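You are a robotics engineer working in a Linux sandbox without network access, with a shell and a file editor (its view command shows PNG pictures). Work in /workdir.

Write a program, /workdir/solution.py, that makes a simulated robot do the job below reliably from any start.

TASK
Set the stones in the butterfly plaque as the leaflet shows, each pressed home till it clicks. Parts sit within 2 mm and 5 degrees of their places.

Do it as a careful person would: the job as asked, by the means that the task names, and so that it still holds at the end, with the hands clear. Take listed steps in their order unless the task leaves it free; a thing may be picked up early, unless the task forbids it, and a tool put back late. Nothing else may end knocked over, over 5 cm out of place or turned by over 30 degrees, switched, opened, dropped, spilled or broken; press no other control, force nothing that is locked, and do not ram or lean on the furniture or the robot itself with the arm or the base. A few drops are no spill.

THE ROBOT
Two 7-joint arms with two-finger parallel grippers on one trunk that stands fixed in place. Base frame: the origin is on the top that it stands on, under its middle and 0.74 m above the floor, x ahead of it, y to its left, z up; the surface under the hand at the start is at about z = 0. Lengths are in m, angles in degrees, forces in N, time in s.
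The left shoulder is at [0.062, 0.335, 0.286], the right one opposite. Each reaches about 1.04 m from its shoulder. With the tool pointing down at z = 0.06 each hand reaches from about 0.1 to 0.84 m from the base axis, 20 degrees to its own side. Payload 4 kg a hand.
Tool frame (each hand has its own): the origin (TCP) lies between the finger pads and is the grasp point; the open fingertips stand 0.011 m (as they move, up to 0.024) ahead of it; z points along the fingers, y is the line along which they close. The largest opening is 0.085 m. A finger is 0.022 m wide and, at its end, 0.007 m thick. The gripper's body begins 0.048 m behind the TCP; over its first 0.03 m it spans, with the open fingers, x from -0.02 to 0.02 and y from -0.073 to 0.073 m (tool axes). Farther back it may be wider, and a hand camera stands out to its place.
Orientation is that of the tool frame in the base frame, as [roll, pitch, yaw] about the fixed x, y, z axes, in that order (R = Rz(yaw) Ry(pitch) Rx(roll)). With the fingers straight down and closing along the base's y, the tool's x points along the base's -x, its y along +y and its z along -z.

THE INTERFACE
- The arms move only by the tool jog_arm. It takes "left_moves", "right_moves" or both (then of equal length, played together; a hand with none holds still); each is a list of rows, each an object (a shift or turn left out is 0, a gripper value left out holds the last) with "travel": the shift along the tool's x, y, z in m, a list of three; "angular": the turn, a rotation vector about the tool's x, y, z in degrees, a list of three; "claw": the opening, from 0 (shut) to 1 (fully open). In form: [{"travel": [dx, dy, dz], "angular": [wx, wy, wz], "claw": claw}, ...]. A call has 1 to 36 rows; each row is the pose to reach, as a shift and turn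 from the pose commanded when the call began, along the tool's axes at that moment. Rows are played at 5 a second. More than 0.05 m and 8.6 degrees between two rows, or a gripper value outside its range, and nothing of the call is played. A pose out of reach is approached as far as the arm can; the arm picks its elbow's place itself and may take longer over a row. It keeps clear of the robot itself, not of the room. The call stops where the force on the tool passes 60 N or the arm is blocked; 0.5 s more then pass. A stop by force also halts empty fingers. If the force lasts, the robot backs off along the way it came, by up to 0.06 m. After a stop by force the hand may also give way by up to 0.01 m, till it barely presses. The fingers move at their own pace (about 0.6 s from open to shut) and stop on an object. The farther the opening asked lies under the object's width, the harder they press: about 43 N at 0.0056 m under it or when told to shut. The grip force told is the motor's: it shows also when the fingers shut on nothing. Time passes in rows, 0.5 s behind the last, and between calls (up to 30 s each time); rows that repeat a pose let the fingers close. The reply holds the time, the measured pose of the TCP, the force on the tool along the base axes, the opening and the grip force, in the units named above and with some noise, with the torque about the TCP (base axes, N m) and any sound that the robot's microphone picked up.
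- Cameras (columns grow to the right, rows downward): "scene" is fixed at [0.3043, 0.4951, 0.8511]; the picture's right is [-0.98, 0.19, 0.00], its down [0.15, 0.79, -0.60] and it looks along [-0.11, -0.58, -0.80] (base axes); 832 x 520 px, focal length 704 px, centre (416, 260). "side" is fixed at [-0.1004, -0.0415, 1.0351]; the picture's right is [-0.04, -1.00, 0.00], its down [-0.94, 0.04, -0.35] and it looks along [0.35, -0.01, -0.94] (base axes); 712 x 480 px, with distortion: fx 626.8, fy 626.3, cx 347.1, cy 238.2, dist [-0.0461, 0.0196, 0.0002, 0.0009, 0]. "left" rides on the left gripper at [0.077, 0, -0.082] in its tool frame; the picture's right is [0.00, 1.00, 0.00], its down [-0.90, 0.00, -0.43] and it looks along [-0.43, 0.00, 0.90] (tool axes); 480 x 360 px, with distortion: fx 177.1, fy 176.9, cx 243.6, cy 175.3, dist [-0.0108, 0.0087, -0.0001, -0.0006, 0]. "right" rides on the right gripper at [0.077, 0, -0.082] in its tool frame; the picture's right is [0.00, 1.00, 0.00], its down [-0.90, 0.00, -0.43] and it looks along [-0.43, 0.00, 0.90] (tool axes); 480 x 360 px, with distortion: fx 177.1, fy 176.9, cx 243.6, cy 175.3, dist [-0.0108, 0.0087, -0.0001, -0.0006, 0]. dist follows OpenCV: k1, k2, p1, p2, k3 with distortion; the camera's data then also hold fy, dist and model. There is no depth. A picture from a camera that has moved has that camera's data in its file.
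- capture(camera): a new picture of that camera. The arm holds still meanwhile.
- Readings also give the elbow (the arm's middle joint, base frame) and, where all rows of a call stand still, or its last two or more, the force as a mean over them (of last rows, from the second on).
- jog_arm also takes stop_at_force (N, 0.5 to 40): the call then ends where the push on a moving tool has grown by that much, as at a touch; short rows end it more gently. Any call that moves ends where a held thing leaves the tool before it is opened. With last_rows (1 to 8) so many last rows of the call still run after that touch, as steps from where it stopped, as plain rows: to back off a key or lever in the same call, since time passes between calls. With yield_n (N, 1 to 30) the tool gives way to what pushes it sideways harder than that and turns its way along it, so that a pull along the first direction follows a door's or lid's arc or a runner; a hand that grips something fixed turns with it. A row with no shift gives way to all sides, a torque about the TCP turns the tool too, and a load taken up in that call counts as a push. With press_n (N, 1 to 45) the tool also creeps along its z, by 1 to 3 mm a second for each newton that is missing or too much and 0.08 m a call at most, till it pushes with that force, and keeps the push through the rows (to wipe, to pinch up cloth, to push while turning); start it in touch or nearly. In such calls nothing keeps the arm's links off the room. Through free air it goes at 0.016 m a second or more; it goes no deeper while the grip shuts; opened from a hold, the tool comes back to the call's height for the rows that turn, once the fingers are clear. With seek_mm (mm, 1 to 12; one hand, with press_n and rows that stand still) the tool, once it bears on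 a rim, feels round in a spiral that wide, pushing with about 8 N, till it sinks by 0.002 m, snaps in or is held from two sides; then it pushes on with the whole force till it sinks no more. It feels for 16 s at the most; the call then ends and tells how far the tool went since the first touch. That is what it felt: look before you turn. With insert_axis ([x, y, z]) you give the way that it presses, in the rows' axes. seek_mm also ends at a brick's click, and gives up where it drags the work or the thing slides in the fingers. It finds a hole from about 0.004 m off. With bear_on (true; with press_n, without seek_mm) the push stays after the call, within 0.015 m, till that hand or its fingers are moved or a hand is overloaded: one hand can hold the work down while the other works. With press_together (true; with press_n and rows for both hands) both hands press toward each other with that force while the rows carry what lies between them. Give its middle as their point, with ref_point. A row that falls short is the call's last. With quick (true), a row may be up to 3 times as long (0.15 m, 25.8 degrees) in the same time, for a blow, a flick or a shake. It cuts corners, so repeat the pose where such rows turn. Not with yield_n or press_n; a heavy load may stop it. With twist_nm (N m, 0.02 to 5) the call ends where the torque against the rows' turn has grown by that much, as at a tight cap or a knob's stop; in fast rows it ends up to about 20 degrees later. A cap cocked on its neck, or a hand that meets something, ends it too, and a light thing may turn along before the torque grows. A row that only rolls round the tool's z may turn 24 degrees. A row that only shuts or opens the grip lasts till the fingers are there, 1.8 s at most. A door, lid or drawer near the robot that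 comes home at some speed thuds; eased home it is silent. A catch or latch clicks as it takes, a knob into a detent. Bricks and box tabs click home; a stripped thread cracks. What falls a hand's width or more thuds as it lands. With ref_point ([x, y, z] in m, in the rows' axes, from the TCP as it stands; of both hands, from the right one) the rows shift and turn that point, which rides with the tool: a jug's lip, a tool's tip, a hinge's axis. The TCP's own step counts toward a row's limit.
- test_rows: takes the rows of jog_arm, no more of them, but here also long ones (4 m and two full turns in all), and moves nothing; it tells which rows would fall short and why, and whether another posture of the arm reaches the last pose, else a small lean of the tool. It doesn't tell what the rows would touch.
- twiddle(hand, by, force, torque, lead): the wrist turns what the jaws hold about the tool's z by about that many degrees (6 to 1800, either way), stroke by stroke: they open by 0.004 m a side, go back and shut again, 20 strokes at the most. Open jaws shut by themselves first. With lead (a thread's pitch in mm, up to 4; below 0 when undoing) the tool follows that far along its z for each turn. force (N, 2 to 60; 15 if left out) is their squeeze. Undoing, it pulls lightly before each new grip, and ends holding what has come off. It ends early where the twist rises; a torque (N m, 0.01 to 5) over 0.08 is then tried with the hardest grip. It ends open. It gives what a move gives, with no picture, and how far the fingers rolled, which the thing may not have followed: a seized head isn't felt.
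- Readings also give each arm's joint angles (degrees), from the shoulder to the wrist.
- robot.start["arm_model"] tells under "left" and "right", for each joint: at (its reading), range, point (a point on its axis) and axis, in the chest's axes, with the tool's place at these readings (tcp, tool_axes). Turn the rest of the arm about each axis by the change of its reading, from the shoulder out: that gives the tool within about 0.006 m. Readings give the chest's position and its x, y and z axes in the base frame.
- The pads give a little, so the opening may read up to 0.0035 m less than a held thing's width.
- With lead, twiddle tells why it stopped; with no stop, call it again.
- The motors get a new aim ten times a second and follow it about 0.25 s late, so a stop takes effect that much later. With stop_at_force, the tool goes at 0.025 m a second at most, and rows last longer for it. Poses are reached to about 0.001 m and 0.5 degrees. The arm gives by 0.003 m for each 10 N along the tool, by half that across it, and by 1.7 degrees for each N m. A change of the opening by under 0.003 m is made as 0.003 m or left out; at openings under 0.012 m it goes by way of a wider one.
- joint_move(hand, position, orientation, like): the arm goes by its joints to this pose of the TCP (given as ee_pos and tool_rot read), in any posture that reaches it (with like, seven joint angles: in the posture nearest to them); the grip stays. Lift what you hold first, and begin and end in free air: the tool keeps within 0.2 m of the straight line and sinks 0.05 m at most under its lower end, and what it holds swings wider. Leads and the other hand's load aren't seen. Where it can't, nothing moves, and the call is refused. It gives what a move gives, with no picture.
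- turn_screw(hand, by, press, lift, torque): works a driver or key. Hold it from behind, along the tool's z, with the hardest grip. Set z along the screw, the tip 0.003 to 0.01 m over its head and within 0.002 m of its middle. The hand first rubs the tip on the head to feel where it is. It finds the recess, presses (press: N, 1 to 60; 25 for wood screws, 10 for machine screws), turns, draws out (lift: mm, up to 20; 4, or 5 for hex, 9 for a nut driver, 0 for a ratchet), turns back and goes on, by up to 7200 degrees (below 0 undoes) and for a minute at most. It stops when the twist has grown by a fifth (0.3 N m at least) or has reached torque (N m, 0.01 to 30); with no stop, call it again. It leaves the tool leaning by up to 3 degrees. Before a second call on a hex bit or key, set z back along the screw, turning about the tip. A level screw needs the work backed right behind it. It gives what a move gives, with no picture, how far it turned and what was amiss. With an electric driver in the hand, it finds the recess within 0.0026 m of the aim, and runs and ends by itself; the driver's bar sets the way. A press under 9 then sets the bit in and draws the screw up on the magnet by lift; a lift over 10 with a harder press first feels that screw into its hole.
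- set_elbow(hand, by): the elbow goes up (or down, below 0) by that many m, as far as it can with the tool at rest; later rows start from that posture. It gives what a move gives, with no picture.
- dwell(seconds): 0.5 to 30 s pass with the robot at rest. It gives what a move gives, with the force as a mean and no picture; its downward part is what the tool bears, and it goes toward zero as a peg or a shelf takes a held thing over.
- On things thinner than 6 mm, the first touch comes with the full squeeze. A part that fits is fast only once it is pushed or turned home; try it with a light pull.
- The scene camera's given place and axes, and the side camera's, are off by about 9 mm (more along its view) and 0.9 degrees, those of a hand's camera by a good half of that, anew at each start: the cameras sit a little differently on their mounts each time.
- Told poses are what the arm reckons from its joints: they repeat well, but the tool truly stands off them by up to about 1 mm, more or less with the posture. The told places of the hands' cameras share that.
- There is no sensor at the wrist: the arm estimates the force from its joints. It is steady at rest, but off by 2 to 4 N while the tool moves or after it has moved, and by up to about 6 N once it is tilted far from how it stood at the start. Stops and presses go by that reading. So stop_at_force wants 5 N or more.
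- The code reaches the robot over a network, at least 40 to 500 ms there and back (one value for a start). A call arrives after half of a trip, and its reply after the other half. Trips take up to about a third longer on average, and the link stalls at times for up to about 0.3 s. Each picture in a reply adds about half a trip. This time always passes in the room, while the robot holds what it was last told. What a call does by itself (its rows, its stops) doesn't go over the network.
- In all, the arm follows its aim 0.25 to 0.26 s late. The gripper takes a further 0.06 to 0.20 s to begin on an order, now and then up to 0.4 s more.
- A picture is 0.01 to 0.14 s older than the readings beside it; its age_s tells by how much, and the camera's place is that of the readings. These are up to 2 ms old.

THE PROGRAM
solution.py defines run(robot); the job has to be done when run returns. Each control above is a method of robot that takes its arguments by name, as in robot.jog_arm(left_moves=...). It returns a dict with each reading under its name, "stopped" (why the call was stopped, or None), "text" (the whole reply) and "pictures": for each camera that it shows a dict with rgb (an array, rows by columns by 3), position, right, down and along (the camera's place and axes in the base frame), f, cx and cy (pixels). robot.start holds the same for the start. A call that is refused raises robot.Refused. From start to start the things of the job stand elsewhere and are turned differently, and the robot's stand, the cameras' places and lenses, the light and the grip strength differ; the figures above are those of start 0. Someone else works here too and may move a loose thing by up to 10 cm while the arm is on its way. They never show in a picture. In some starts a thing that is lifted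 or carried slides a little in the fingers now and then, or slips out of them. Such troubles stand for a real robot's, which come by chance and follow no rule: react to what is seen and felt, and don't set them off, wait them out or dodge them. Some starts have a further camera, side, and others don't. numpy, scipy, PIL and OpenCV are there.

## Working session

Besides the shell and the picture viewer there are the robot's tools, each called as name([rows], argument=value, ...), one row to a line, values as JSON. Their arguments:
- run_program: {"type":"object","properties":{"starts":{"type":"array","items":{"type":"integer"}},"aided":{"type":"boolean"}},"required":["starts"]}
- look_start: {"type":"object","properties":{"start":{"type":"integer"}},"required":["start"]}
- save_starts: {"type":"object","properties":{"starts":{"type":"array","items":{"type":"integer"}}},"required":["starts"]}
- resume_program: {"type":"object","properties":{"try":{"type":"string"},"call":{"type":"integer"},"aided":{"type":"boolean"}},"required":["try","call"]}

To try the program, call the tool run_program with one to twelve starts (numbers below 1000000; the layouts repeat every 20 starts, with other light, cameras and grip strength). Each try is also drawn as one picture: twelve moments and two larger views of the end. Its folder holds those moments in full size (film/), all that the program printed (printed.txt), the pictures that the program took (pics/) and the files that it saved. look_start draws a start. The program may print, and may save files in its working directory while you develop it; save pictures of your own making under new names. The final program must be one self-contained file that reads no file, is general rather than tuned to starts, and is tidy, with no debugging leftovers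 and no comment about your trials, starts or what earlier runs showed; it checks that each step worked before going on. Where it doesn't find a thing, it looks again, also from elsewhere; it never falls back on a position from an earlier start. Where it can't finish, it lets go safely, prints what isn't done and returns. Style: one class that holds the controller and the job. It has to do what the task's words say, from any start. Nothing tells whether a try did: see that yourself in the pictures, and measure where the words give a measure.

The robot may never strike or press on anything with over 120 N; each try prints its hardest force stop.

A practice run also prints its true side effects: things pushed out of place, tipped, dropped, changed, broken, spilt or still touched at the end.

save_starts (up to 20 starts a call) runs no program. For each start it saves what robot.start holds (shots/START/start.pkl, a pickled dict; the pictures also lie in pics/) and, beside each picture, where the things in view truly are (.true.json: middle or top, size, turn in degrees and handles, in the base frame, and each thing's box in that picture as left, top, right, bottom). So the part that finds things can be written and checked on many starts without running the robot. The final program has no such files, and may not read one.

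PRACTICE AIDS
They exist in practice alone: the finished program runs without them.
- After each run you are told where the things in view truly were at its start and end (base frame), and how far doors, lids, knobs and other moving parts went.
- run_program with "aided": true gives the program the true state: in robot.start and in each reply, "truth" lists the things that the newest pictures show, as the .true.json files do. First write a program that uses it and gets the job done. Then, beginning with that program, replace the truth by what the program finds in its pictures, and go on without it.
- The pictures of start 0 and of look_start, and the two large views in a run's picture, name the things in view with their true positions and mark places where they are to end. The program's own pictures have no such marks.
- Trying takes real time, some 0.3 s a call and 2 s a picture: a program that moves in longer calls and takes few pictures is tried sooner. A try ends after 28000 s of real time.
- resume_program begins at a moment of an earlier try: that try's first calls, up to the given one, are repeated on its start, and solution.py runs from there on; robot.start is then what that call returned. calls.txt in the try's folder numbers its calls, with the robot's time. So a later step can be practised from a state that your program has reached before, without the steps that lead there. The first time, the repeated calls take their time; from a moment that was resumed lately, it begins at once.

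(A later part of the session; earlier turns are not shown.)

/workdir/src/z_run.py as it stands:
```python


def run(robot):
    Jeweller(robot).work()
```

```bash
cd /workdir && ls && wc -l src/*.py && cat build.sh && cat src/a_head.py src/b_geo.py
```

```text
__pycache__
build.sh
dev
pics
runs
shots
solution.py
src
start0
truth.py
   65 src/a_head.py
  208 src/b_geo.py
  249 src/c_see.py
  257 src/c_stones.py
   73 src/c_tongs.py
  261 src/d_move.py
  172 src/e_look.py
  197 src/f_hold.py
   96 src/g_job.py
    4 src/z_run.py
 1582 total
#!/bin/sh
cd /workdir; cat src/[a-y]_*.py ${1:-src/z_run.py} > solution.py; python3 -m py_compile solution.py
"""Sets the eleven stones in the butterfly plaque, in the order of the leaflet.

The hand cameras are calibrated on the plaque's outline.  Each stone is measured
from several sides, stood upright if it lies otherwise, and pressed into its
setting till it clicks.  Lengths are in metres, poses are 4 x 4 matrices in the
base frame, and a stone's z axis points from its flat base to its dome.
"""
from itertools import product
from types import SimpleNamespace as Record

import cv2
import numpy as np
from scipy import ndimage
from scipy.spatial.transform import Rotation

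MM = 0.001
X, Y, Z = np.eye(3)
HANDS = {"left": 1, "right": -1}

# The robot.
WIDEST = 0.085
PAD_HALF = 0.011
UPPER_ARM, FOREARM, WRIST_TO_TCP = 0.4208, 0.3143, 0.3095
CAMERA_MOUNT = np.array([0.0769, 0.0, -0.0818])
CAMERA_TILT = 25.46
HAND_BALLS = np.array(
    [[0, y, -0.074, 0.030] for y in (-0.024, 0, 0.024)]
    + [[0.085, 0, -0.097, 0.031], [0.055, 0, -0.105, 0.028], [-0.038, 0, -0.097, 0.028]]
    + [[0.062, y, -0.148, 0.030] for y in (-0.028, 0, 0.028)]
    + [[0, 0, z, 0.052] for z in (-0.122, -0.16, -0.2, -0.24, -0.275)]
    + [[0, 0, -WRIST_TO_TCP, 0.068]])

# The work.  The plaque's x axis points to the butterfly's head.
BLOCK_HALF, BLOCK_TOP = np.array([0.095, 0.115]), 0.024
BOARD_HALF, BOARD_TOP = np.array([0.080, 0.0575]), 0.010
PLAQUE_HALF, PLAQUE_TOP, RIM_TOP = np.array([0.070, 0.096]), 0.026, 0.0305
PLAQUE_AHEAD = 0.00108
PLAQUE_OVALS = [(32.0, 50.2, 51.77, 28.98, 54.85), (32.0, -50.2, 51.77, 28.98, -54.85),
                (-32.41, 38.11, 45.83, 25.07, 137.81), (-32.41, -38.11, 45.83, 25.07, -137.81),
                (0.0, 0.0, 65.24, 14.75, 0.0)]
LEAFLET_HALF, LEAFLET_LEAN = 0.21, 19
STEPS = [("orange", 9, 0), ("orange", -37, 0), ("black", 49, 0), ("teal", 26, 42), ("teal", 26, -42),
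         ("purple", -24, 36), ("purple", -24, -36), ("pink", 50, 76), ("pink", 50, -76),
         ("white", -54, 56), ("white", -54, -56)]
STONE_HEIGHT = 0.016
STONE_HALF = {kind: np.array(half) * MM for kind, half in dict(
    orange=(13, 9), black=(8, 8), teal=(13, 13), purple=(9, 9), pink=(8, 8), white=(8, 8)).items()}
SYMMETRY = dict(orange=180, purple=90)
DOMED = 11.5, [(0.93, 13.3), (0.72, 14.8), (0.4, 15.7)]
FACETED = 11.5, [(0.775, 13.75), (0.55, 16.0)]

# The handling.  A stone that is let go at a tilt costs by how much is then still to do with it.
FREE_FOOT, APPROACH, PEEK = 0.0055, 0.035, 0.05
NUDGES = [(0, 0), (1.8, 0), (-1.8, 0), (0, 1.8), (0, -1.8), (3.4, 0), (-3.4, 0), (1.8, 1.8), (-1.8, -1.8),
          (1.8, -1.8), (-1.8, 1.8)]
HEADINGS, LEANS = np.arange(0, 360, 30), np.arange(-37.5, 61, 7.5)
TILT_COSTS = [(0, 0), (8, 0.1), (15, 0.3), (23, 0.8), (30, 2), (45, 6), (60, 5), (75, 3.4), (83, 3), (90, 3),
              (98, 3.5), (120, 7), (180, 6.5)]

# The pictures.  Tints are logarithms of red and of blue over green, and of the brightness, less the mat's.
GREY = np.array([0.21, 0.09])
STONE_HUES = dict(teal=(180, 0.28), purple=(62, 0.12), pink=(19, 0.15), orange=(-58, 0.36))
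PATCH, GRAIN = 96, MM / 3
CALIBRATION_VIEWS = [(0, 0, [0.17]), (45, 0, [0.10, 0.13]), (-60, 0, [0.10, 0.13]), (-150, 0, [0.10, 0.13]),
                     (-90, -20, [0.12, 0.15]), (-90, 25, [0.09, 0.12])]


# ---------------------------------------------------------------- poses and solids

def length(vectors):
    return np.linalg.norm(vectors, axis=-1)


def unit(vectors):
    return vectors / (length(vectors)[..., None] + 1e-12)


def turn(vectors):
    """Rotation matrices of rotation vectors given in radians."""
    vectors = np.asarray(vectors, float)
    angle = length(vectors)[..., None, None] / np.pi
    cross = np.cross(np.eye(3), vectors[..., None, :])
    return np.eye(3) + np.sinc(angle) * cross + 0.5 * np.sinc(angle / 2) ** 2 * (cross @ cross)


def about(axis, degrees):
    return turn(np.multiply.outer(np.radians(degrees), axis))


def turn_vector(rotations):
    return Rotation.from_matrix(rotations).as_rotvec()


def pose(place=(0, 0, 0), rotation=np.eye(3)):
    result = np.zeros(np.broadcast_shapes(np.shape(place)[:-1], np.shape(rotation)[:-2]) + (4, 4))
    result[..., :3, :3], result[..., :3, 3], result[..., 3, 3] = rotation, place, 1
    return result


def shifted(poses, shift):
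    return pose(poses[..., :3, 3] + shift, poses[..., :3, :3])


def placed(poses, points):
    """Points given in the frames of the poses, in the base frame."""
    return points @ np.swapaxes(poses[..., :3, :3], -1, -2) + poses[..., None, :3, 3]


def between(start, goal, shares):
    """Poses on the straight way from start to goal."""
    swing = turn_vector(start[:3, :3].T @ goal[:3, :3])
    return pose(start[:3, 3] + np.outer(shares, goal[:3, 3] - start[:3, 3]),
                start[:3, :3] @ turn(np.outer(shares, swing)))


def apart(start, goal):
    """The distance and the angle, in degrees, between two poses."""
    return (length(goal[:3, 3] - start[:3, 3]),
            np.degrees(length(turn_vector(start[:3, :3].T @ goal[:3, :3]))))


def downward(heading, lean=0):
    """The tool pointing down, its camera toward the heading and raised by the lean."""
    return about(Z, heading) @ np.diag([1.0, -1.0, -1.0]) @ about(Y, lean)


def solid(frame, half, rounding=0.0):
    """A box whose edges along z are rounded."""
    return Record(inverse=np.linalg.inv(frame), half=np.asarray(half, float), rounding=rounding)


def slab(frame, half, top):
    """A box that stands on the table under the frame."""
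    return solid(pose([*frame[:2, 3], 0], frame[:3, :3]), [*half, top])


def distance_to(body, points):
    """Signed distances from the points to a solid."""
    beyond = np.abs(points @ body.inverse[:3, :3].T + body.inverse[:3, 3]) - body.half
    a, b, c = beyond[..., 0] + body.rounding, beyond[..., 1] + body.rounding, beyond[..., 2]
    side = np.hypot(a.clip(0), b.clip(0)) + np.maximum(a, b).clip(None, 0) - body.rounding
    return np.hypot(side.clip(0), c.clip(0)) + np.maximum(side, c).clip(None, 0)


def stone_solid(stone):
    half = STONE_HALF[stone.kind]
    return solid(stone.pose, [*half, STONE_HEIGHT / 2], 0 if stone.kind == "purple" else half[1])


# ---------------------------------------------------------------- the arms

def arm_model(start, hand):
    model = start["arm_model"][hand]
    chest = pose(start["chest position"], np.array(start["chest axes"]).T)
    tool = pose(model["tcp"], Rotation.from_matrix(np.array(model["tool_axes"]).T).as_matrix())
    return Record(side=HANDS[hand], at=np.radians(model["at"]), limits=np.radians(model["range"]).T,
                  points=placed(chest, np.array(model["point"])), tool=chest @ tool,
                  axes=unit(np.array(model["axis"]) @ chest[:3, :3].T))


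def forward(arm, joints):
    """Tool poses, joint points and joint axes for rows of joint angles."""
    turns = turn((joints - arm.at)[..., None] * arm.axes)
    links = pose(arm.points - (turns @ arm.points[..., None])[..., 0], turns)
    for i in range(1, 7):
        links[:, i] = links[:, i - 1] @ links[:, i]
    points = (links[..., :3, :3] @ arm.points[..., None])[..., 0] + links[..., :3, 3]
    return links[:, 6] @ arm.tool, points, (links[..., :3, :3] @ arm.axes[..., None])[..., 0]


def follow(arm, joints, goals, rounds=3):
    """The least joint motion toward the goals, as the arm makes it, and where it got there."""
    for _ in range(rounds):
        tool, points, axes = forward(arm, joints)
        error = np.c_[goals[:, :3, 3] - tool[:, :3, 3],
                      turn_vector(goals[:, :3, :3] @ np.swapaxes(tool[:, :3, :3], 1, 2))]
        rates = np.concatenate([np.cross(axes, tool[:, None, :3, 3] - points), axes], axis=2)
        gram = np.swapaxes(rates, 1, 2) @ rates + 1e-5 * np.eye(6)
        joints = joints + (rates @ np.linalg.solve(gram, error[..., None]))[..., 0]
    return joints, length(error) < 0.002


def in_range(arm, joints, margin):
    low, high = arm.limits
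    return np.all((joints > low + np.radians(margin)) & (joints < high - np.radians(margin)), axis=-1)


def is_handy(arm, joints):
    """Whether the arm can move every way from there: off its limits and with a bent wrist."""
    return in_range(arm, joints, 6) & (np.abs(joints[..., 5]) > np.radians(18))


def postures(arm, goals, swivels=(0, -40, 40)):
    """Elbow-up joint angles that reach the goals, with the index of the goal for each."""
    index = np.repeat(np.arange(len(goals)), 2 * len(swivels))
    swivel, flip = np.tile(np.array(list(product(np.radians(swivels), (1, -1)))), (len(goals), 1)).T
    goals = goals[index]
    x, y, z = (goals[:, :3, 3] - WRIST_TO_TCP * goals[:, :3, 2] - arm.points[1]).T
    bend = np.arccos(np.clip((x * x + y * y + z * z - UPPER_ARM ** 2 - FOREARM ** 2)
                             / (2 * UPPER_ARM * FOREARM), -1, 1))
    out, aside = FOREARM * np.sin(bend) * [np.cos(swivel), np.sin(swivel)]
    ahead = np.sqrt((x * x + y * y - aside ** 2).clip(0))
    joints = np.zeros((len(goals), 7))
    joints[:, 0] = np.arctan2(aside, ahead) - np.arctan2(arm.side * y, x)
    joints[:, 1] = np.arctan2(ahead, z) - np.arctan2(out, UPPER_ARM + FOREARM * np.cos(bend))
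    joints[:, 2], joints[:, 3] = swivel, bend
    wrist = np.swapaxes(forward(arm, joints)[0][:, :3, :3], 1, 2) @ goals[:, :3, :3]
    joints[:, 4] = arm.side * np.arctan2(-flip * wrist[:, 1, 2], -flip * wrist[:, 0, 2])
    joints[:, 5] = flip * np.arccos(wrist[:, 2, 2].clip(-1, 1))
    joints[:, 6] = arm.side * np.arctan2(-flip * wrist[:, 2, 1], flip * wrist[:, 2, 0])
    keep = in_range(arm, joints, 6) & (np.abs(joints[:, [0, 4]]).max(axis=1) < np.radians(140))
    if not keep.any():
        return joints[keep], index[keep]
    joints, reached = follow(arm, joints[keep], goals[keep])
    reached &= is_handy(arm, joints)
    return joints[reached], index[keep][reached]


def slide(arm, joints, goal):
    """The joint angles along a straight jog to the goal, or None if the arm can't follow it."""
    start = forward(arm, joints[None])[0][0]
    distance, angle = apart(start, goal)
    path = [joints]
    for step in between(start, goal, np.linspace(0, 1, 2 + int(max(distance / 0.015, angle / 4))))[1:]:
        after, reached = follow(arm, path[-1][None], step[None])
        smooth = np.abs(after - path[-1]).max() < 0.2 and abs(after[0, 5]) > np.radians(12)
        if not (reached[0] and smooth and in_range(arm, after[0], 3)):
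            return None
        path.append(after[0])


def joint_path(first, last):
    return np.linspace(first, last, 2 + int(np.abs(last - first).max() / 0.03))


def roomy(room, margin):
    """Where a path keeps the margin or, having begun with less, doesn't lose what it has."""
    return room >= np.minimum(margin, np.maximum.accumulate(room) - 0.002)


def tip_reach(opening):
    """How far the fingertips stand ahead of the TCP."""
    return np.sqrt(0.0575 ** 2 - (opening / 2 - 0.0057) ** 2) - 0.033


def hand_balls(opening):
    """Balls (x, y, z, radius) that cover the hand, in the tool frame."""
    pad = [(x, y, -z, 0) for x, y, z in product(np.linspace(-11, 11, 5), (0, 7.5), (0, 8, 16))]
    links = [(x, 7, -27, 8) for x in (-6, 6)] + [(x, 12, -42, 12) for x in (-5, 5)] + [(0, 15, -59, 21)]
    finger = np.array(pad + links) * MM + [0, opening / 2, tip_reach(opening), 0]
    finger = np.vstack([finger, [0, 0.040 + opening / 4, -0.066, 0.020]])
    return np.vstack([finger, finger * [1, -1, 1, 1], HAND_BALLS])


def hand_room(tools, opening, bodies, loaded=False):
    """The hand's least distance from the bodies, for each tool pose."""
    balls = np.vstack([hand_balls(opening)] + [[0, 0, 0.022, 0.018]] * loaded)
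    centres, room = placed(tools, balls[:, :3]), np.full(len(tools), 0.05)
    for body in bodies:
        distance = distance_to(body, tools[:, :3, 3])
        for part, reach in ((balls[:, 3] < 0.015, 0.085), (balls[:, 3] >= 0.015, 0.42)):
            near = distance < reach
            room[near] = np.minimum(room[near], (distance_to(body, centres[near][:, part]) - balls[part, 3]).min(axis=1))
    return room


def link_balls(points):
    """Balls that cover the upper arm and the forearm, for rows of joint points."""
    shoulder, elbow, wrist = points[:, 1, None], points[:, 3, None], points[:, 5, None]
    share = np.linspace(0, 1, 6)[:, None]
    return (np.concatenate([elbow + 0.45 * share[::-1] * (shoulder - elbow),
                            elbow + 0.85 * share * (wrist - elbow)], axis=1), np.full(12, 0.068))
```

```bash
cd /workdir && cat src/c_see.py
```

```text
# ---------------------------------------------------------------- pictures

def mounted(told, mount):
    """A camera's pose, corrected by the shift and the turn of its mount."""
    return told @ pose(mount[:3], turn(mount[3:]))


def project(view, points, camera=None):
    camera = view.camera if camera is None else camera
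    local = (points - camera[:3, 3]) @ camera[:3, :3]
    x, y = np.moveaxis(local[..., :2] / local[..., 2:].clip(0.005), -1, 0).clip(-2.5, 2.5)
    k1, k2, p1, p2, k3 = view.dist
    r = x * x + y * y
    bulge = 1 + r * (k1 + r * (k2 + r * k3))
    return view.centre + view.focal * np.stack([x * bulge + 2 * p1 * x * y + p2 * (r + 2 * x * x),
                                                y * bulge + 2 * p2 * x * y + p1 * (r + 2 * y * y)], -1)


def rays(view, pixels):
    flat = (np.asarray(pixels, float) - view.centre) / view.focal
    flat = cv2.undistortPoints(flat.reshape(-1, 1, 2), np.eye(3), view.dist).reshape(flat.shape)
    return unit(np.concatenate([flat, np.ones_like(flat[..., :1])], -1)) @ view.camera[:3, :3].T


def on_level(view, pixels, height):
    """Where the rays through the pixels meet a level plane."""
    ways, eye = rays(view, pixels), view.camera[:3, 3]
    return eye + ways * ((height - eye[2]) / ways[..., 2:].clip(None, -0.05))


def sample(image, pixels):
    """The image's values at the pixels, which may lie between its own; zero outside."""
    where = np.moveaxis(pixels, -1, 0)[::-1]
    if image.ndim == 2:
        return ndimage.map_coordinates(image, where, order=1)
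    return np.stack([ndimage.map_coordinates(layer, where, order=1) for layer in np.moveaxis(image, -1, 0)], -1)


def free_pixels(view, tool, opening, margin):
    """1 where the picture isn't covered by the camera's own hand."""
    free = np.ones(view.rgb.shape[:2], np.uint8)
    balls = hand_balls(opening)[:-len(HAND_BALLS)]
    centres = placed(tool, balls[:, :3])
    pixels = project(view, centres)
    radii = view.focal[0] * balls[:, 3] / ((centres - view.camera[:3, 3]) @ view.camera[:3, 2])
    ring = about(Z, np.arange(0, 360, 30))[:, :2, 0]
    for finger in np.split(pixels[:, None] + (radii[:, None, None] + margin) * ring, 2):
        for part in (finger[:32], finger[30:]):
            cv2.fillConvexPoly(free, cv2.convexHull(part.reshape(-1, 2).astype(np.int32)), 0)
    free[305:] = 0
    return free.astype(np.float32)


def in_sight(eyes, points, bodies, skip=0.002):
    """Whether nothing stands between each point and the eye that looks at it."""
    way = points[..., None, :] + (skip + np.arange(0, 0.12, 0.003))[:, None] * unit(eyes - points)[..., None, :]
    clear = np.ones(way.shape[:-2], bool)
    for body in bodies:
        if distance_to(body, points).min() < 0.12:
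            clear &= distance_to(body, way).min(axis=-1) > 0
    return clear


def brightness(view):
    return view.rgb[..., 1].astype(np.float32)


def redness(view):
    """Red against green, up to the shade of wood: 0 on the mat, in light and in shade."""
    return 100 * view.tint[..., 0].clip(-0.05, 0.3)


def tints(rgb):
    red, green, blue = np.moveaxis(np.log(rgb.astype(np.float32) + 10), -1, 0)
    return np.stack([red - green, blue - green, (red + green + blue) / 3], -1)


def mat_tint(view, block):
    """The tint of the mat, which covers most of the table before and behind the block."""
    grid = level_grid((0.14, 0.145), 0.005).reshape(-1, 3)
    points = placed(block, grid[np.abs(grid[:, 0]) > BLOCK_HALF[0] + 0.012])
    pixels = project(view, points)
    seen = (sample(view.free, pixels) > 0.9) & in_sight(view.camera[:3, 3], points, [slab(block, BLOCK_HALF, RIM_TOP)])
    return np.median(sample(tints(view.rgb), pixels[seen]), axis=0)


def level_grid(half, step):
    """Points of a level grid round the origin, rows along x and columns along y."""
    x, y = (step * np.arange(-count, count + 1) for count in np.round(np.divide(half, step)))
    return np.stack(np.broadcast_arrays(x[:, None], y, 0), -1)


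def best_fit(residuals, guess, prior, rounds=3):
    """Robust Gauss-Newton: the values that make the residuals, given in their own spread, least."""
    values = np.array(guess, float)
    for _ in range(rounds):
        error = residuals(values)
        slopes = np.stack([(residuals(values + step) - error) * 1e3 for step in np.diag(prior) / 1e3], 1)
        weighted = slopes.T / (1 + error ** 2)
        values -= prior * np.linalg.solve(weighted @ slopes + np.eye(len(values)), weighted @ error + values / prior)
    return values


# ---------------------------------------------------------------- plaque, boards and leaflet

def oval_frames():
    return [(pose([x * MM, y * MM, 0], about(Z, angle)), np.array([a, b, 1]) * MM)
            for x, y, a, b, angle in PLAQUE_OVALS]


def on_plaque(points, margin=0.0):
    """For each of the plaque's ovals, which of the points, given in its frame, lie on it."""
    return np.array([length((placed(np.linalg.inv(frame), points) / (half + margin))[..., :2]) < 1
                     for frame, half in oval_frames()])


def plaque_outline(eye):
    """Points on the plaque's upper edge, the same for every eye, with the way off the plaque at each."""
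    circle = about(Z, np.arange(0, 360, 4))[..., 0]
    points = np.concatenate([placed(frame, circle * half) for frame, half in oval_frames()])
    normals = np.concatenate([unit(circle / half) @ frame[:3, :3].T for frame, half in oval_frames()])
    on_body = np.arange(len(points)) >= 4 * len(circle)
    keep = (on_plaque(points, 0.005).sum(axis=0) == 1) & (~on_body | (points[:, 0] < -0.054))
    return points[keep] + PLAQUE_TOP * Z, normals[keep]


def board_outline(eye):
    """Points where the eye sees a board end against the mat, with the way off the board at each."""
    normals = np.repeat([X, Y, -X, -Y], 25, axis=0)
    points = (normals + np.tile(np.linspace(-0.92, 0.92, 25), 4)[:, None] * np.cross(Z, normals)) * [*BOARD_HALF, 0]
    points[((eye - points) * normals).sum(axis=1) < 0, 2] = BOARD_TOP
    return points, normals


def plaque_pattern(points):
    """How brightness and redness run over the block and round it."""
    gold, wood = on_plaque(points).any(axis=0), np.all(np.abs(points[..., :2]) < BLOCK_HALF, axis=-1)
    return np.stack([100.0 * gold, np.select([gold, wood], [18, 30], 0)], -1)


def board_pattern(points):
    beyond = (np.abs(points[..., :2]) - BOARD_HALF).max(axis=-1)
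    return np.select([beyond < -0.005, beyond < 0], [20, 28], 0)[..., None]


def match_pattern(view, layers, pattern, half, height, angles, blank=None):
    """How well a flat pattern, at its best angle, fits each place of the table; with the frames."""
    grid = level_grid((0.36, 0.66), 0.003) + [0.32, 0, height]
    pixels = project(view, grid)
    level = np.stack([sample(layer(view), pixels) for layer in layers], -1).astype(np.float32)
    seen = (sample(view.free, pixels) > 0.9) & (blank is None or distance_to(blank, grid) > 0.008)
    level[~seen] = np.median(level[seen], axis=0)
    patch = level_grid([length(half)] * 2, 0.003)
    scores = np.array([cv2.matchTemplate(level, pattern(patch @ about(Z, angle)).astype(np.float32),
                                         cv2.TM_CCOEFF_NORMED) for angle in angles])
    edge = len(patch) // 2
    return scores.max(axis=0), pose(grid[edge:-edge, edge:-edge] * [1, 1, 0], about(Z, angles[scores.argmax(axis=0)]))


def find_edges(view, image, points, normals, radius, bodies):
    """Where the image falls most steeply along the normals near the points, for those that show an edge."""
    pixels = project(view, points)
    across = unit(project(view, points + MM * np.cross(normals, Z)) - pixels) @ [[0, 1], [-1, 0]]
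    across *= np.sign(((project(view, points + MM * normals) - pixels) * across).sum(axis=1))[:, None]
    steps = np.arange(-radius - 2, radius + 2.1, 0.25)
    lines = pixels[:, None] + steps[:, None] * across[:, None]
    fall = -4 * ndimage.gaussian_filter1d(sample(image, lines), 3, order=1)[:, 7:-7]
    peak = 1 + fall[:, 1:-1].argmax(axis=1)
    before, top, after = np.take_along_axis(fall, peak[:, None] + [-1, 0, 1], axis=1).T
    offset = steps[peak + 7] + 0.125 * (before - after) / np.minimum(before - 2 * top + after, -1e-6)
    seen = (sample(view.free, lines).min(axis=1) > 0.99) & in_sight(view.camera[:3, 3], points, bodies)
    found = seen & (top > 2) & (top >= np.maximum(before, after))
    return found, (pixels + offset[:, None] * across)[found], across[found], seen.sum()


def fit_outline(views, layer, outline, frame, radii, bodies=(), mount=None, heave=1e-6):
    """Lays a flat outline onto its edges in the views; given a mount, that is corrected too.

    The outline may seem higher or lower by about the heave.  Returns the frame,
    the mount, and how many of the points in sight then lie on an edge.
    """
    values = np.r_[0, 0, 0, 0, 0, [] if mount is None else mount]
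    prior = np.array([0.01, 0.01, heave, 0.05, 0.3] + [0.004] * 3 + [0.006] * 3)[:len(values)]

    def moved(values):
        return shifted(frame, -frame[2, 3] * Z) @ pose(values[:3], turn(values[3] * Z))

    def residuals(values):
        errors = []
        for view, (points, _), (found, pixels, across, _) in zip(views, outlines, edges):
            camera = None if mount is None else mounted(view.told, values[5:])
            errors.append(((project(view, placed(moved(values), points[found]), camera) - pixels) * across).sum(axis=1))
        return (np.concatenate(errors) + values[4]) / (0.2 * radius)

    outlines = [outline((np.linalg.inv(frame) @ view.camera)[:3, 3]) for view in views]
    for radius in radii:
        here = moved(values)
        edges = [find_edges(view, layer(view), placed(here, points), normals @ here[:3, :3].T, radius, bodies)
                 for view, (points, normals) in zip(views, outlines)]
        values = best_fit(residuals, values, prior)
        for view in views if mount is not None else ():
            view.camera = mounted(view.told, values[5:])
    agreeing = np.sum(np.abs(residuals(values)) < 2)
    return Record(frame=moved(values), mount=values[5:], count=agreeing,
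                  share=agreeing / max(1, sum(edge[3] for edge in edges)))


def find_plaque(view):
    scores, frames = match_pattern(view, (brightness, redness), plaque_pattern, BLOCK_HALF * 0.9,
                                   PLAQUE_TOP, np.arange(0, 360, 5))
    fit = fit_outline([view], brightness, plaque_outline, frames.reshape(-1, 4, 4)[scores.argmax()], (4, 3, 2))
    return fit.frame if scores.max() > 0.6 and fit.share > 0.5 else None


def find_boards(views, block):
    """The boards that the first view shows, measured in all the views."""
    body = slab(block, BLOCK_HALF, BLOCK_TOP)
    scores, frames = match_pattern(views[0], (redness,), board_pattern, BOARD_HALF, BOARD_TOP,
                                   np.arange(0, 180, 5), body)
    boards = []
    while scores.max() > 0.6:
        frame = frames.reshape(-1, 4, 4)[scores.argmax()]
        fit = fit_outline(views, redness, board_outline, frame, (5, 3, 2), [body])
        boards += [fit.frame] * int(fit.share > 0.5 and fit.count > 30)
        scores[length(frames[..., :3, 3] - frame[:3, 3]) < 0.1] = 0
    return boards


def find_leaflet(view, block):
    """The middle of the leaflet's foot, its x axis pointing away from the robot; None if not in sight."""
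    grid = level_grid((0.07, 0.45), 0.002) + block[:3, 3] + 0.17 * X
    pixels = project(view, grid)
    tint = sample(view.tint, pixels)
    paper = (length(tint[..., :2] - GREY) < 0.14) & (tint[..., 2] > -0.5) & (sample(view.free, pixels) > 0.9)
    labels, count = ndimage.label(ndimage.binary_opening(ndimage.binary_fill_holes(paper), iterations=2))
    if not count:
        return None
    sheet = labels == 1 + np.bincount(labels.ravel())[1:].argmax()
    front = grid[sheet.argmax(axis=0), np.arange(sheet.shape[1])][sheet.any(axis=0)]
    angles = np.arange(-35, 35.1, 0.5)
    depths = about(Z, angles)[..., 0] @ front.T
    on_foot = np.abs(depths - np.percentile(depths, 25, axis=1, keepdims=True)) < 0.003
    best = on_foot.sum(axis=1).argmax()
    foot = front[on_foot[best]]
    if len(foot) < 80 or abs(length(foot[-1] - foot[0]) / 2 - LEAFLET_HALF) > 0.03:
        return None
    return pose((foot[0] + foot[-1]) / 2, about(Z, angles[best]))
```

```bash
cd /workdir && cat src/c_stones.py src/c_tongs.py
```

```text
# ---------------------------------------------------------------- stones in pictures

def stone_mesh(kind):
    """The corners that a stone can rest on, and its edges, each with its middle, run and two faces."""
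    ring = about(Z, np.arange(0, 360, 15))[:, :2, 0]
    if kind == "purple":
        ring = np.arctan(ring / np.abs(ring).max(axis=1, keepdims=True)) * 4 / np.pi
    wall, crown = (FACETED if kind == "purple" else DOMED)
    share, height = np.array([(0, 0)] + [(1, z) for z in np.linspace(0, wall, 5)] + crown + [(0, 16)]).T
    corners = np.dstack([share[:, None, None] * ring * STONE_HALF[kind],
                         np.repeat(height[:, None] * MM - STONE_HEIGHT / 2, len(ring), axis=1)])
    beside = np.roll(corners, -1, axis=1)
    faces = unit(np.cross(beside[1:] - corners[:-1], corners[1:] - beside[:-1]))
    level = np.stack([corners[1:-1], beside[1:-1], faces[:-1], faces[1:]])
    rising = np.stack([corners[:-1], corners[1:], faces, np.roll(faces, 1, axis=1)])
    edges = np.concatenate([level, rising], axis=1).reshape(4, -1, 3)
    first, last, one, other = edges[:, (edges[2] * edges[3]).sum(axis=-1) < 0.999]
    corners[1, :, :2] *= 1 - 0.0016 / STONE_HALF[kind]
    corners[-2:, :, 2] = corners[-2, 0, 2] - 0.0002
    return Record(corners=corners[1:-1].reshape(-1, 3), middle=(first + last) / 2, run=last - first,
                  faces=np.stack([one, other]), sharp=(kind == "purple") | (one[:, 2] < -0.9))


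MESHES = {kind: stone_mesh(kind) for kind in STONE_HALF}


def depth_of(kind, rotations):
    """How far under its centre the lowest point of a stone lies that is turned so."""
    return -(rotations[..., 2, :] @ MESHES[kind].corners.T).min(axis=-1)


def likeness(kind, tints):
    """From 0 to 1, how much the tints look like that kind of stone."""
    hue = tints[..., :2] - GREY
    if kind in ("black", "white"):
        return (1.4 - length(hue) / 0.13).clip(0, 1)
    angle, least = STONE_HUES[kind]
    along, across = np.moveaxis(hue @ about(Z, angle)[:2, :2], -1, 0)
    return ((along - 1.5 * (np.abs(across) - 0.25 * along).clip(0) - least) / 0.2).clip(0, 1)


def edge_maps(view, kind, centre, blur):
    """The view round the centre, squared up to the line of sight, as maps of where edges run.

    There is a map for each of 32 ways that the stone's outline may face, and then one
    for each of 16 ways of an edge inside the outline.
    """
    eye = view.camera[:3, 3]
    ahead = unit(centre - eye)
    right = unit(np.cross(view.camera[:3, 1], ahead))
    axes = np.stack([right, np.cross(ahead, right), ahead], axis=1)
    pixels = project(view, centre + level_grid([PATCH * GRAIN] * 2, GRAIN) @ axes.T).astype(np.float32)
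    tint = cv2.remap(view.tint, pixels, None, cv2.INTER_CUBIC)
    coarseness = 1 / float(length(pixels[PATCH + 1, PATCH] - pixels[PATCH, PATCH]).clip(0.15, 1))

    def slopes(image, spread):
        smooth = cv2.GaussianBlur(image, None, spread)
        return np.array(np.gradient(smooth, axis=(0, 1))) * 2.5 * np.hypot(spread, 0.8 * coarseness)

    down, aside = slopes(tint, 0.7 * coarseness)
    doubled = ((down + 1j * aside) ** 2).sum(axis=-1)
    size, angle = np.sqrt(np.abs(doubled)).astype(np.float32), np.angle(doubled) / 2
    grid = np.dstack(np.meshgrid(*[np.arange(len(size))] * 2))
    step = np.dstack([np.sin(angle), np.cos(angle)])
    beside = np.array([cv2.remap(size, (grid + side * step).astype(np.float32), None, cv2.INTER_LINEAR)
                       for side in (0.8, -0.8, 2.2 * coarseness, -2.2 * coarseness)])
    crest = size >= beside[:2].max(axis=0)
    size = (size - beside[2:].mean(axis=0)).clip(0)
    strength = crest * size ** 2 / (size ** 2 + 0.06 ** 2)
    ways = np.arange(16) * np.pi / 16
    lines = strength[..., None] * np.cos(angle[..., None] - ways) ** 14
    lines = np.tanh(4 * blur / GRAIN * cv2.GaussianBlur(lines.astype(np.float32), None, blur / GRAIN))
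    like = likeness(kind, tint).astype(np.float32)
    leaving = -np.moveaxis(slopes(like, 2.5), 0, -1) @ [np.cos(ways), np.sin(ways)]
    maps = [lines * (1 + 0.2 * side * leaving) - 0.2 for side in (1, -1)] + [0.7 * (lines - 0.3)]
    seen = cv2.remap(view.free, pixels, None, cv2.INTER_LINEAR)[..., None] > 0.99
    return Record(eye=eye, axes=axes, distance=length(centre - eye),
                  maps=np.ascontiguousarray(np.concatenate(maps, axis=-1) * seen, np.float32).ravel())


def edge_scores(patch, kind, rotations, centres, shifts):
    """How well the stone's edges lie on those of a view, for each pose (rows) and further shift (columns)."""
    mesh = MESHES[kind]
    local = patch.axes.T @ rotations
    middle = (centres - patch.eye) @ patch.axes
    sight = unit(mesh.middle + middle[:, None] @ local)
    low, high = np.sort(-(mesh.faces[:, None] * sight).sum(axis=-1), axis=0)
    weight = np.where(low > 0, mesh.sharp * (5 * low - 0.5).clip(0, 1), high > 0)
    shown = np.argsort(-weight, axis=1)[:, :(weight > 0).sum(axis=1).max()]
    weight, inner = np.take_along_axis(weight, shown, 1), np.take_along_axis(low, shown, 1) > 0

    def flat(points):
        return (points[..., 0] + 1j * points[..., 1]) * patch.distance / points[..., 2] / GRAIN

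    points, runs = (part[shown] @ np.swapaxes(local, 1, 2) for part in (mesh.middle, mesh.run))
    spots = flat(middle[:, None] + points)
    normals = 1j * (flat(middle[:, None] + points + runs) - spots)
    normals *= np.sign((normals * np.conj(spots - flat(middle)[:, None])).real)
    way = np.round(np.angle(normals) * 16 / np.pi).astype(int) % 32
    moves = flat(middle.mean(axis=0) + shifts @ patch.axes) - flat(middle.mean(axis=0))

    def index(spots):
        return (48 * (np.round(spots.real) * (2 * PATCH + 1) + np.round(spots.imag))).astype(np.int32)

    cells = index(spots + PATCH * (1 + 1j)) + np.where(inner, 32 + way % 16, way).astype(np.int32)
    values = patch.maps.take(cells[..., None] + index(moves), mode="clip")
    weight = weight * np.abs(normals) * GRAIN / (np.pi * (STONE_HALF[kind].mean() + 0.009))
    return (weight[:, None].astype(np.float32) @ values)[:, 0]


def attitude(angles):
    """The rotation of a stone that is rolled about its own axis, tipped, and turned on the table."""
    return about(Z, angles[..., 0]) @ about(Y, angles[..., 1]) @ about(Z, angles[..., 2])


def resting_poses(kind):
    """Rows of (turn, tip, roll, whether it is propped up) for the ways that a stone can lie."""
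    period = SYMMETRY.get(kind, 1)
    flat_side = 90 * (kind == "orange")
    rows = [(yaw, tip, 0, 0) for tip in (0, 180) for yaw in range(0, period, 10)]
    rows += [(yaw, tip, flat_side, 0) for tip in (90, 135) for yaw in range(0, 360, 15)]
    rows += [(yaw, tip, roll, 1) for tip in (35, 60, 112, 150) for yaw in range(0, 360, 24)
             for roll in range(0, period, 30)]
    return np.array(rows, float)


def level_under(points, floors):
    """The height of what a stone would lie on at the points."""
    return np.max([(distance_to(floor, points * [1, 1, 0]) < 0) * floor.half[2] for floor in floors], axis=0)


def unlikeliness(kind, poses, propped, level, floors):
    """What speaks against the poses: sticking in something, or leaning or lying on nothing."""
    corners = placed(poses, MESHES[kind].corners)
    gap, carried = np.ones(len(poses)), level == 0
    for floor in floors:
        if floor.half[2] > level + 0.003:
            gap = np.minimum(gap, distance_to(floor, corners).min(axis=1).clip(level - floor.half[2] + 0.004))
        carried |= (floor.half[2] == level) & (distance_to(floor, poses[:, :3, 3] * [1, 1, 0]) < 0.003)
    return (propped * np.where(poses[:, 2, 2] < 0.5, 0.13, 0.03)
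            + 0.15 * ((gap < -0.003) | ~carried | (propped > 0) & (gap > 0.0025)))


def refine_stone(kind, row, centre, level, patches):
    """Moves a stone's pose to where it scores best, by trial steps that get smaller."""
    random = np.random.default_rng(0)
    near = np.array(list(product((-1, 0, 1), repeat=3))) * MM
    for spread in (1, 0.7, 0.5, 0.35):
        trial = row + spread * random.normal(size=(24, 4)) * [9, 7 * row[3], 12 * row[3] * (kind in SYMMETRY), 0]
        trial[0] = row
        trial[:, 1] = trial[:, 1].clip(25 * row[3])
        rotations = attitude(trial)
        scores = np.mean([edge_scores(patch, kind, rotations, np.tile(centre, (24, 1)), spread * near)
                          for patch in patches], axis=0)
        afloat = centre[2] + spread * near[:, 2] - (level + depth_of(kind, rotations))[:, None]
        scores -= 0.03 * (afloat / MM) ** 2
        best, shift = np.unravel_index(scores.argmax(), scores.shape)
        row, centre = trial[best], centre + spread * near[shift]
    return Record(kind=kind, pose=pose(centre, attitude(row)), row=row, level=level, score=scores.max())


def fit_stone(kind, guess, views, floors, expected=None):
    """The pose in which a stone near the guess best explains the edges in the views.

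    Its score tells how well it does so, and its lead by how much better than any quite other pose.
    An expected tilt is favoured a little.
    """
    rows = resting_poses(kind)
    patches = [edge_maps(view, kind, guess, 0.7 * MM) for view in views]
    shifts = level_grid([0.008] * 2, MM).reshape(-1, 3)
    rotations, found = attitude(rows), []
    for level in {0} | {floor.half[2] for floor in floors if distance_to(floor, guess * [1, 1, 0]) < 0.012}:
        centres = guess * [1, 1, 0] + np.outer(level + depth_of(kind, rotations), Z)
        scores = np.mean([edge_scores(patch, kind, rotations, centres, shifts) for patch in patches], axis=0)
        centres += shifts[scores.argmax(axis=1)]
        scores = scores.max(axis=1) - unlikeliness(kind, pose(centres, rotations), rows[:, 3], level, floors)
        found += zip(scores, rows, rotations[:, :, 2], centres, [level] * len(rows))
    found.sort(key=lambda entry: -entry[0])
    middle = found[0][3]
    patches = [edge_maps(view, kind, middle, 0.45 * MM) for view in views]
    tried, fits = [], []
    for _, row, axis, centre, level in found:
        if len(tried) == 8 or length(centre - middle) > 0.008 or any(
                (row[3], level) == sort and axis @ other > 0.85 for sort, other in tried):
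            continue
        tried.append(((row[3], level), axis))
        fits.append(refine_stone(kind, row, centre, level, patches))
        fits[-1].score -= unlikeliness(kind, fits[-1].pose[None], row[3], level, floors)[0]
        fits[-1].score += 0.05 * (expected is not None and abs(row[1] - expected) < 20)
    best = max(fits, key=lambda fit: fit.score)
    best.lead = best.score - max([fit.score for fit in fits if fit.pose[:3, 2] @ best.pose[:3, 2] < 0.91] + [0])
    return best


def locate(stone, view, shifts, twists=(0,)):
    """The stone's pose, moved by the shift and the twist about its axis that suit the view best; and its score."""
    centre, rotations = stone.pose[:3, 3], stone.pose[:3, :3] @ about(Z, twists)
    patch = edge_maps(view, stone.kind, centre, 0.45 * MM)
    scores = edge_scores(patch, stone.kind, rotations, np.tile(centre, (len(twists), 1)), shifts)
    scores -= 0.01 * length(shifts) / MM + 0.002 * np.abs(twists)[:, None]
    twist, shift = np.unravel_index(scores.argmax(), scores.shape)
    return pose(centre + shifts[shift], rotations[twist]), scores.max()


def shade_of(stone, views):
    """How light a colourless stone is, with some regard to the light on the ground round it."""
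    centre, circle, shades = stone.pose[:3, 3], about(Z, np.arange(0, 360, 15))[..., 0], []
    for view in views:
        face = project(view, centre + 0.003 * Z + level_grid([0.004] * 2, MM).reshape(-1, 3))
        ring = project(view, centre + np.vstack([0.018 * circle, 0.026 * circle]))
        ground = sample(view.tint, ring[sample(view.free, ring) > 0.9])
        if len(ground) > 12 and sample(view.free, face).min() > 0.9:
            shades.append(np.percentile(sample(view.tint[..., 2], face), 25)
                          - 0.5 * np.median(ground[:, 2] - 0.3 * likeness("white", ground)))
    return np.median(shades) if shades else 0.0


def stone_signs(view, points):
    """How much it looks as if a stone of each kind lay at each point; and how bright it is against the ground."""
    ahead = unit(points - view.camera[:3, 3])
    right = unit(np.cross(view.camera[:3, 1], ahead))
    middle = project(view, points)
    steps = np.stack([project(view, points + MM * way) - middle for way in (right, np.cross(ahead, right))], 1)
    circle = about(Z, np.arange(0, 360, 30))[:, :2, 0]
    pixels = (middle[:, None] + np.vstack([4 * circle[::2], 14 * circle, 19 * circle]) @ steps).astype(np.float32)
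    tint = np.concatenate([cv2.remap(view.tint, part, None, cv2.INTER_LINEAR, borderMode=cv2.BORDER_REPLICATE)
                           for part in np.array_split(pixels, 1 + len(pixels) // 30000)])
    inside, near, far = tint[:, :6], tint[:, 6:18], tint[:, 18:]
    signs = {kind: likeness(kind, inside).mean(axis=1) - np.sort(likeness(kind, far), axis=1)[:, -2]
             for kind in STONE_HUES}
    contrast = np.sort(length((near - inside.mean(axis=1, keepdims=True)) * [2, 2, 1]), axis=1)[:, :3].mean(axis=1)
    ground = np.median(near[..., 2] - 0.3 * likeness("white", near), axis=1)
    signs["grey"] = (likeness("white", inside).mean(axis=1) * np.tanh(contrast / 0.3)
                     - likeness("orange", far).mean(axis=1) * 2)
    seen = sample(view.free, pixels[:, 6:18:3]).min(axis=1) > 0.5
    return np.array(list(signs.values())) * seen, np.where(seen, np.median(inside[..., 2], axis=1) - ground, np.nan)


def spot_stones(views, points, agreeing=3):
    """Stones as several views roughly show them at the points, the plainest first."""
    signs, shades = map(np.array, zip(*[stone_signs(view, points) for view in views]))
    signs = np.sort(signs, axis=0)[-agreeing:].mean(axis=0)
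    kinds = [*STONE_HUES, "grey"]
    signs[-1] -= signs[:-1].max(axis=0).clip(0)
    stones = []
    while signs.max() > 0.2:
        kind, spot = np.unravel_index(signs.argmax(), signs.shape)
        near = length((points - points[spot])[:, :2])
        weights = (signs[kind] - 0.6 * signs[kind, spot]).clip(0) * (near < 0.011)
        shade = np.nanmedian(shades[:, spot])
        name = kinds[kind] if kinds[kind] != "grey" else "white" if shade > 0.1 else "black"
        centre = np.r_[weights @ points[:, :2] / weights.sum(), points[spot, 2]]
        stones.append(Record(kind=name, pose=pose(centre), sign=signs.max(), shade=shade, expected=None, measured=False))
        signs[:, length((points - centre)[:, :2]) < STONE_HALF[name].max() + 0.007] = 0
    return stones


# ---------------------------------------------------------------- ways to hold a stone

def tilt_of(rotations):
    return np.degrees(np.arccos(rotations[..., 2, 2].clip(-1, 1)))


def pairs(one, other):
    return np.array(list(product(one, other)), float).T


def grips_of(stone, turns, asides, depths):
    """Tool poses in the stone's frame, and the widths there, for each turn of the tool and each offset.

    The fingertips pass the stone's middle by the depth, and the pads stand aside of it.
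    """
    spans = MESHES[stone.kind].corners @ turns[..., 1].T
    widths = np.ptp(spans, axis=0)
    aside, depth = pairs(asides, depths)
    local = np.broadcast_arrays(aside, spans.max(axis=0)[:, None] - widths[:, None] / 2,
                                depth - tip_reach(widths)[:, None])
    return pose(np.stack(local, -1) @ np.swapaxes(turns, 1, 2), turns[:, None]), widths


def upright_grips(stone):
    """Grips from straight above that leave the foot of the stone free for its setting."""
    turns = downward(np.arange(0, 360, SYMMETRY.get(stone.kind, 15)))
    asides = np.arange(-6, 6.1, 1.5) * MM
    grips, widths = grips_of(stone, turns, asides, [STONE_HEIGHT / 2 - FREE_FOOT])
    return grips, widths, np.tile((asides / 0.004) ** 2, (len(turns), 1))


def turning_grips(stone):
    """Grips to move a stone with: square on its wall or, at a cost, across it any way."""
    rotation = stone.pose[:3, :3]
    square = downward(*pairs(range(0, 360, 90 if stone.kind in SYMMETRY else 15), np.arange(-180, 180, 7.5)))
    rough = rotation.T @ downward(*pairs(range(0, 360, 15), (-30, -15, 0, 15, 30, 45)))
    turns = np.concatenate([square, rough])
    lean, slope, upward = (rotation[2] @ turns).T
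    keep = (lean > -0.62) & (np.abs(slope) < (0.53 if stone.kind in SYMMETRY else 0.3)) & (upward < -0.48)
    is_rough = (np.arange(len(turns)) >= len(square))[keep]
    turns, lean, slope = turns[keep], lean[keep], slope[keep]
    asides, depths = np.arange(-8, 8.1, 2) * MM, np.arange(-1.5, 7.6, 1.5) * MM
    grips, widths = grips_of(stone, turns, asides, depths)
    aside, depth = pairs(asides, depths)
    wall = np.linspace(np.where(is_rough, -3.5, -7), 3.5, 22).T[:, None, :, None] * turns[:, None, None, 2] * MM
    held = ((np.abs(wall[..., 0] - aside[:, None]) < PAD_HALF - 1.5 * MM)
            & (wall[..., 2] < depth[:, None] - 1.5 * MM)).mean(axis=-1)
    cost = np.where(held > 0.1, 3 * np.exp(-4 * held), np.inf) + 0.3 * (aside / 0.008) ** 2
    return grips, widths, cost + (4 * is_rough + 4 * slope ** 2 + 0.4 * lean ** 2)[:, None]


def releases(kind, grips, widths):
    """For each grip: the best lean to let go with, the TCP's height over the ground then, and the cost."""
    tools = downward(0, LEANS)
    stones = tools @ np.swapaxes(grips[:, :1, :3, :3], -1, -2)
    rise = stones[:, None, :, 2] @ grips[..., :3, 3, None] + depth_of(kind, stones)[:, None, :, None]
    fingers = np.array([(balls[:, 3] - tools[:, 2] @ balls[:, :3].T).max(axis=1) for balls in map(hand_balls, widths)])
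    drop = (fingers[:, None] + 0.0016 - rise[..., 0]).clip(0.0005)
    tilt = tilt_of(stones)
    cost = np.interp(tilt, *np.transpose(TILT_COSTS)) + 0.4 * (LEANS / 60) ** 2
    if kind == "orange":
        cost += 3 * stones[..., 2, 0] ** 2
    cost = cost[:, None] + (drop / 0.003) ** 2
    best = cost.argmin(axis=-1)[..., None]
    return LEANS[best[..., 0]], *(np.take_along_axis(part, best, -1)[..., 0] for part in (rise[..., 0] + drop, cost))


def raised(tools, height):
    """The tool poses moved up as far as they can without going along the line on which the fingers close."""
    closing = tools[..., :3, 1]
    return shifted(tools, np.asarray(height)[..., None] * unit(Z - closing[..., 2:] * closing))
```

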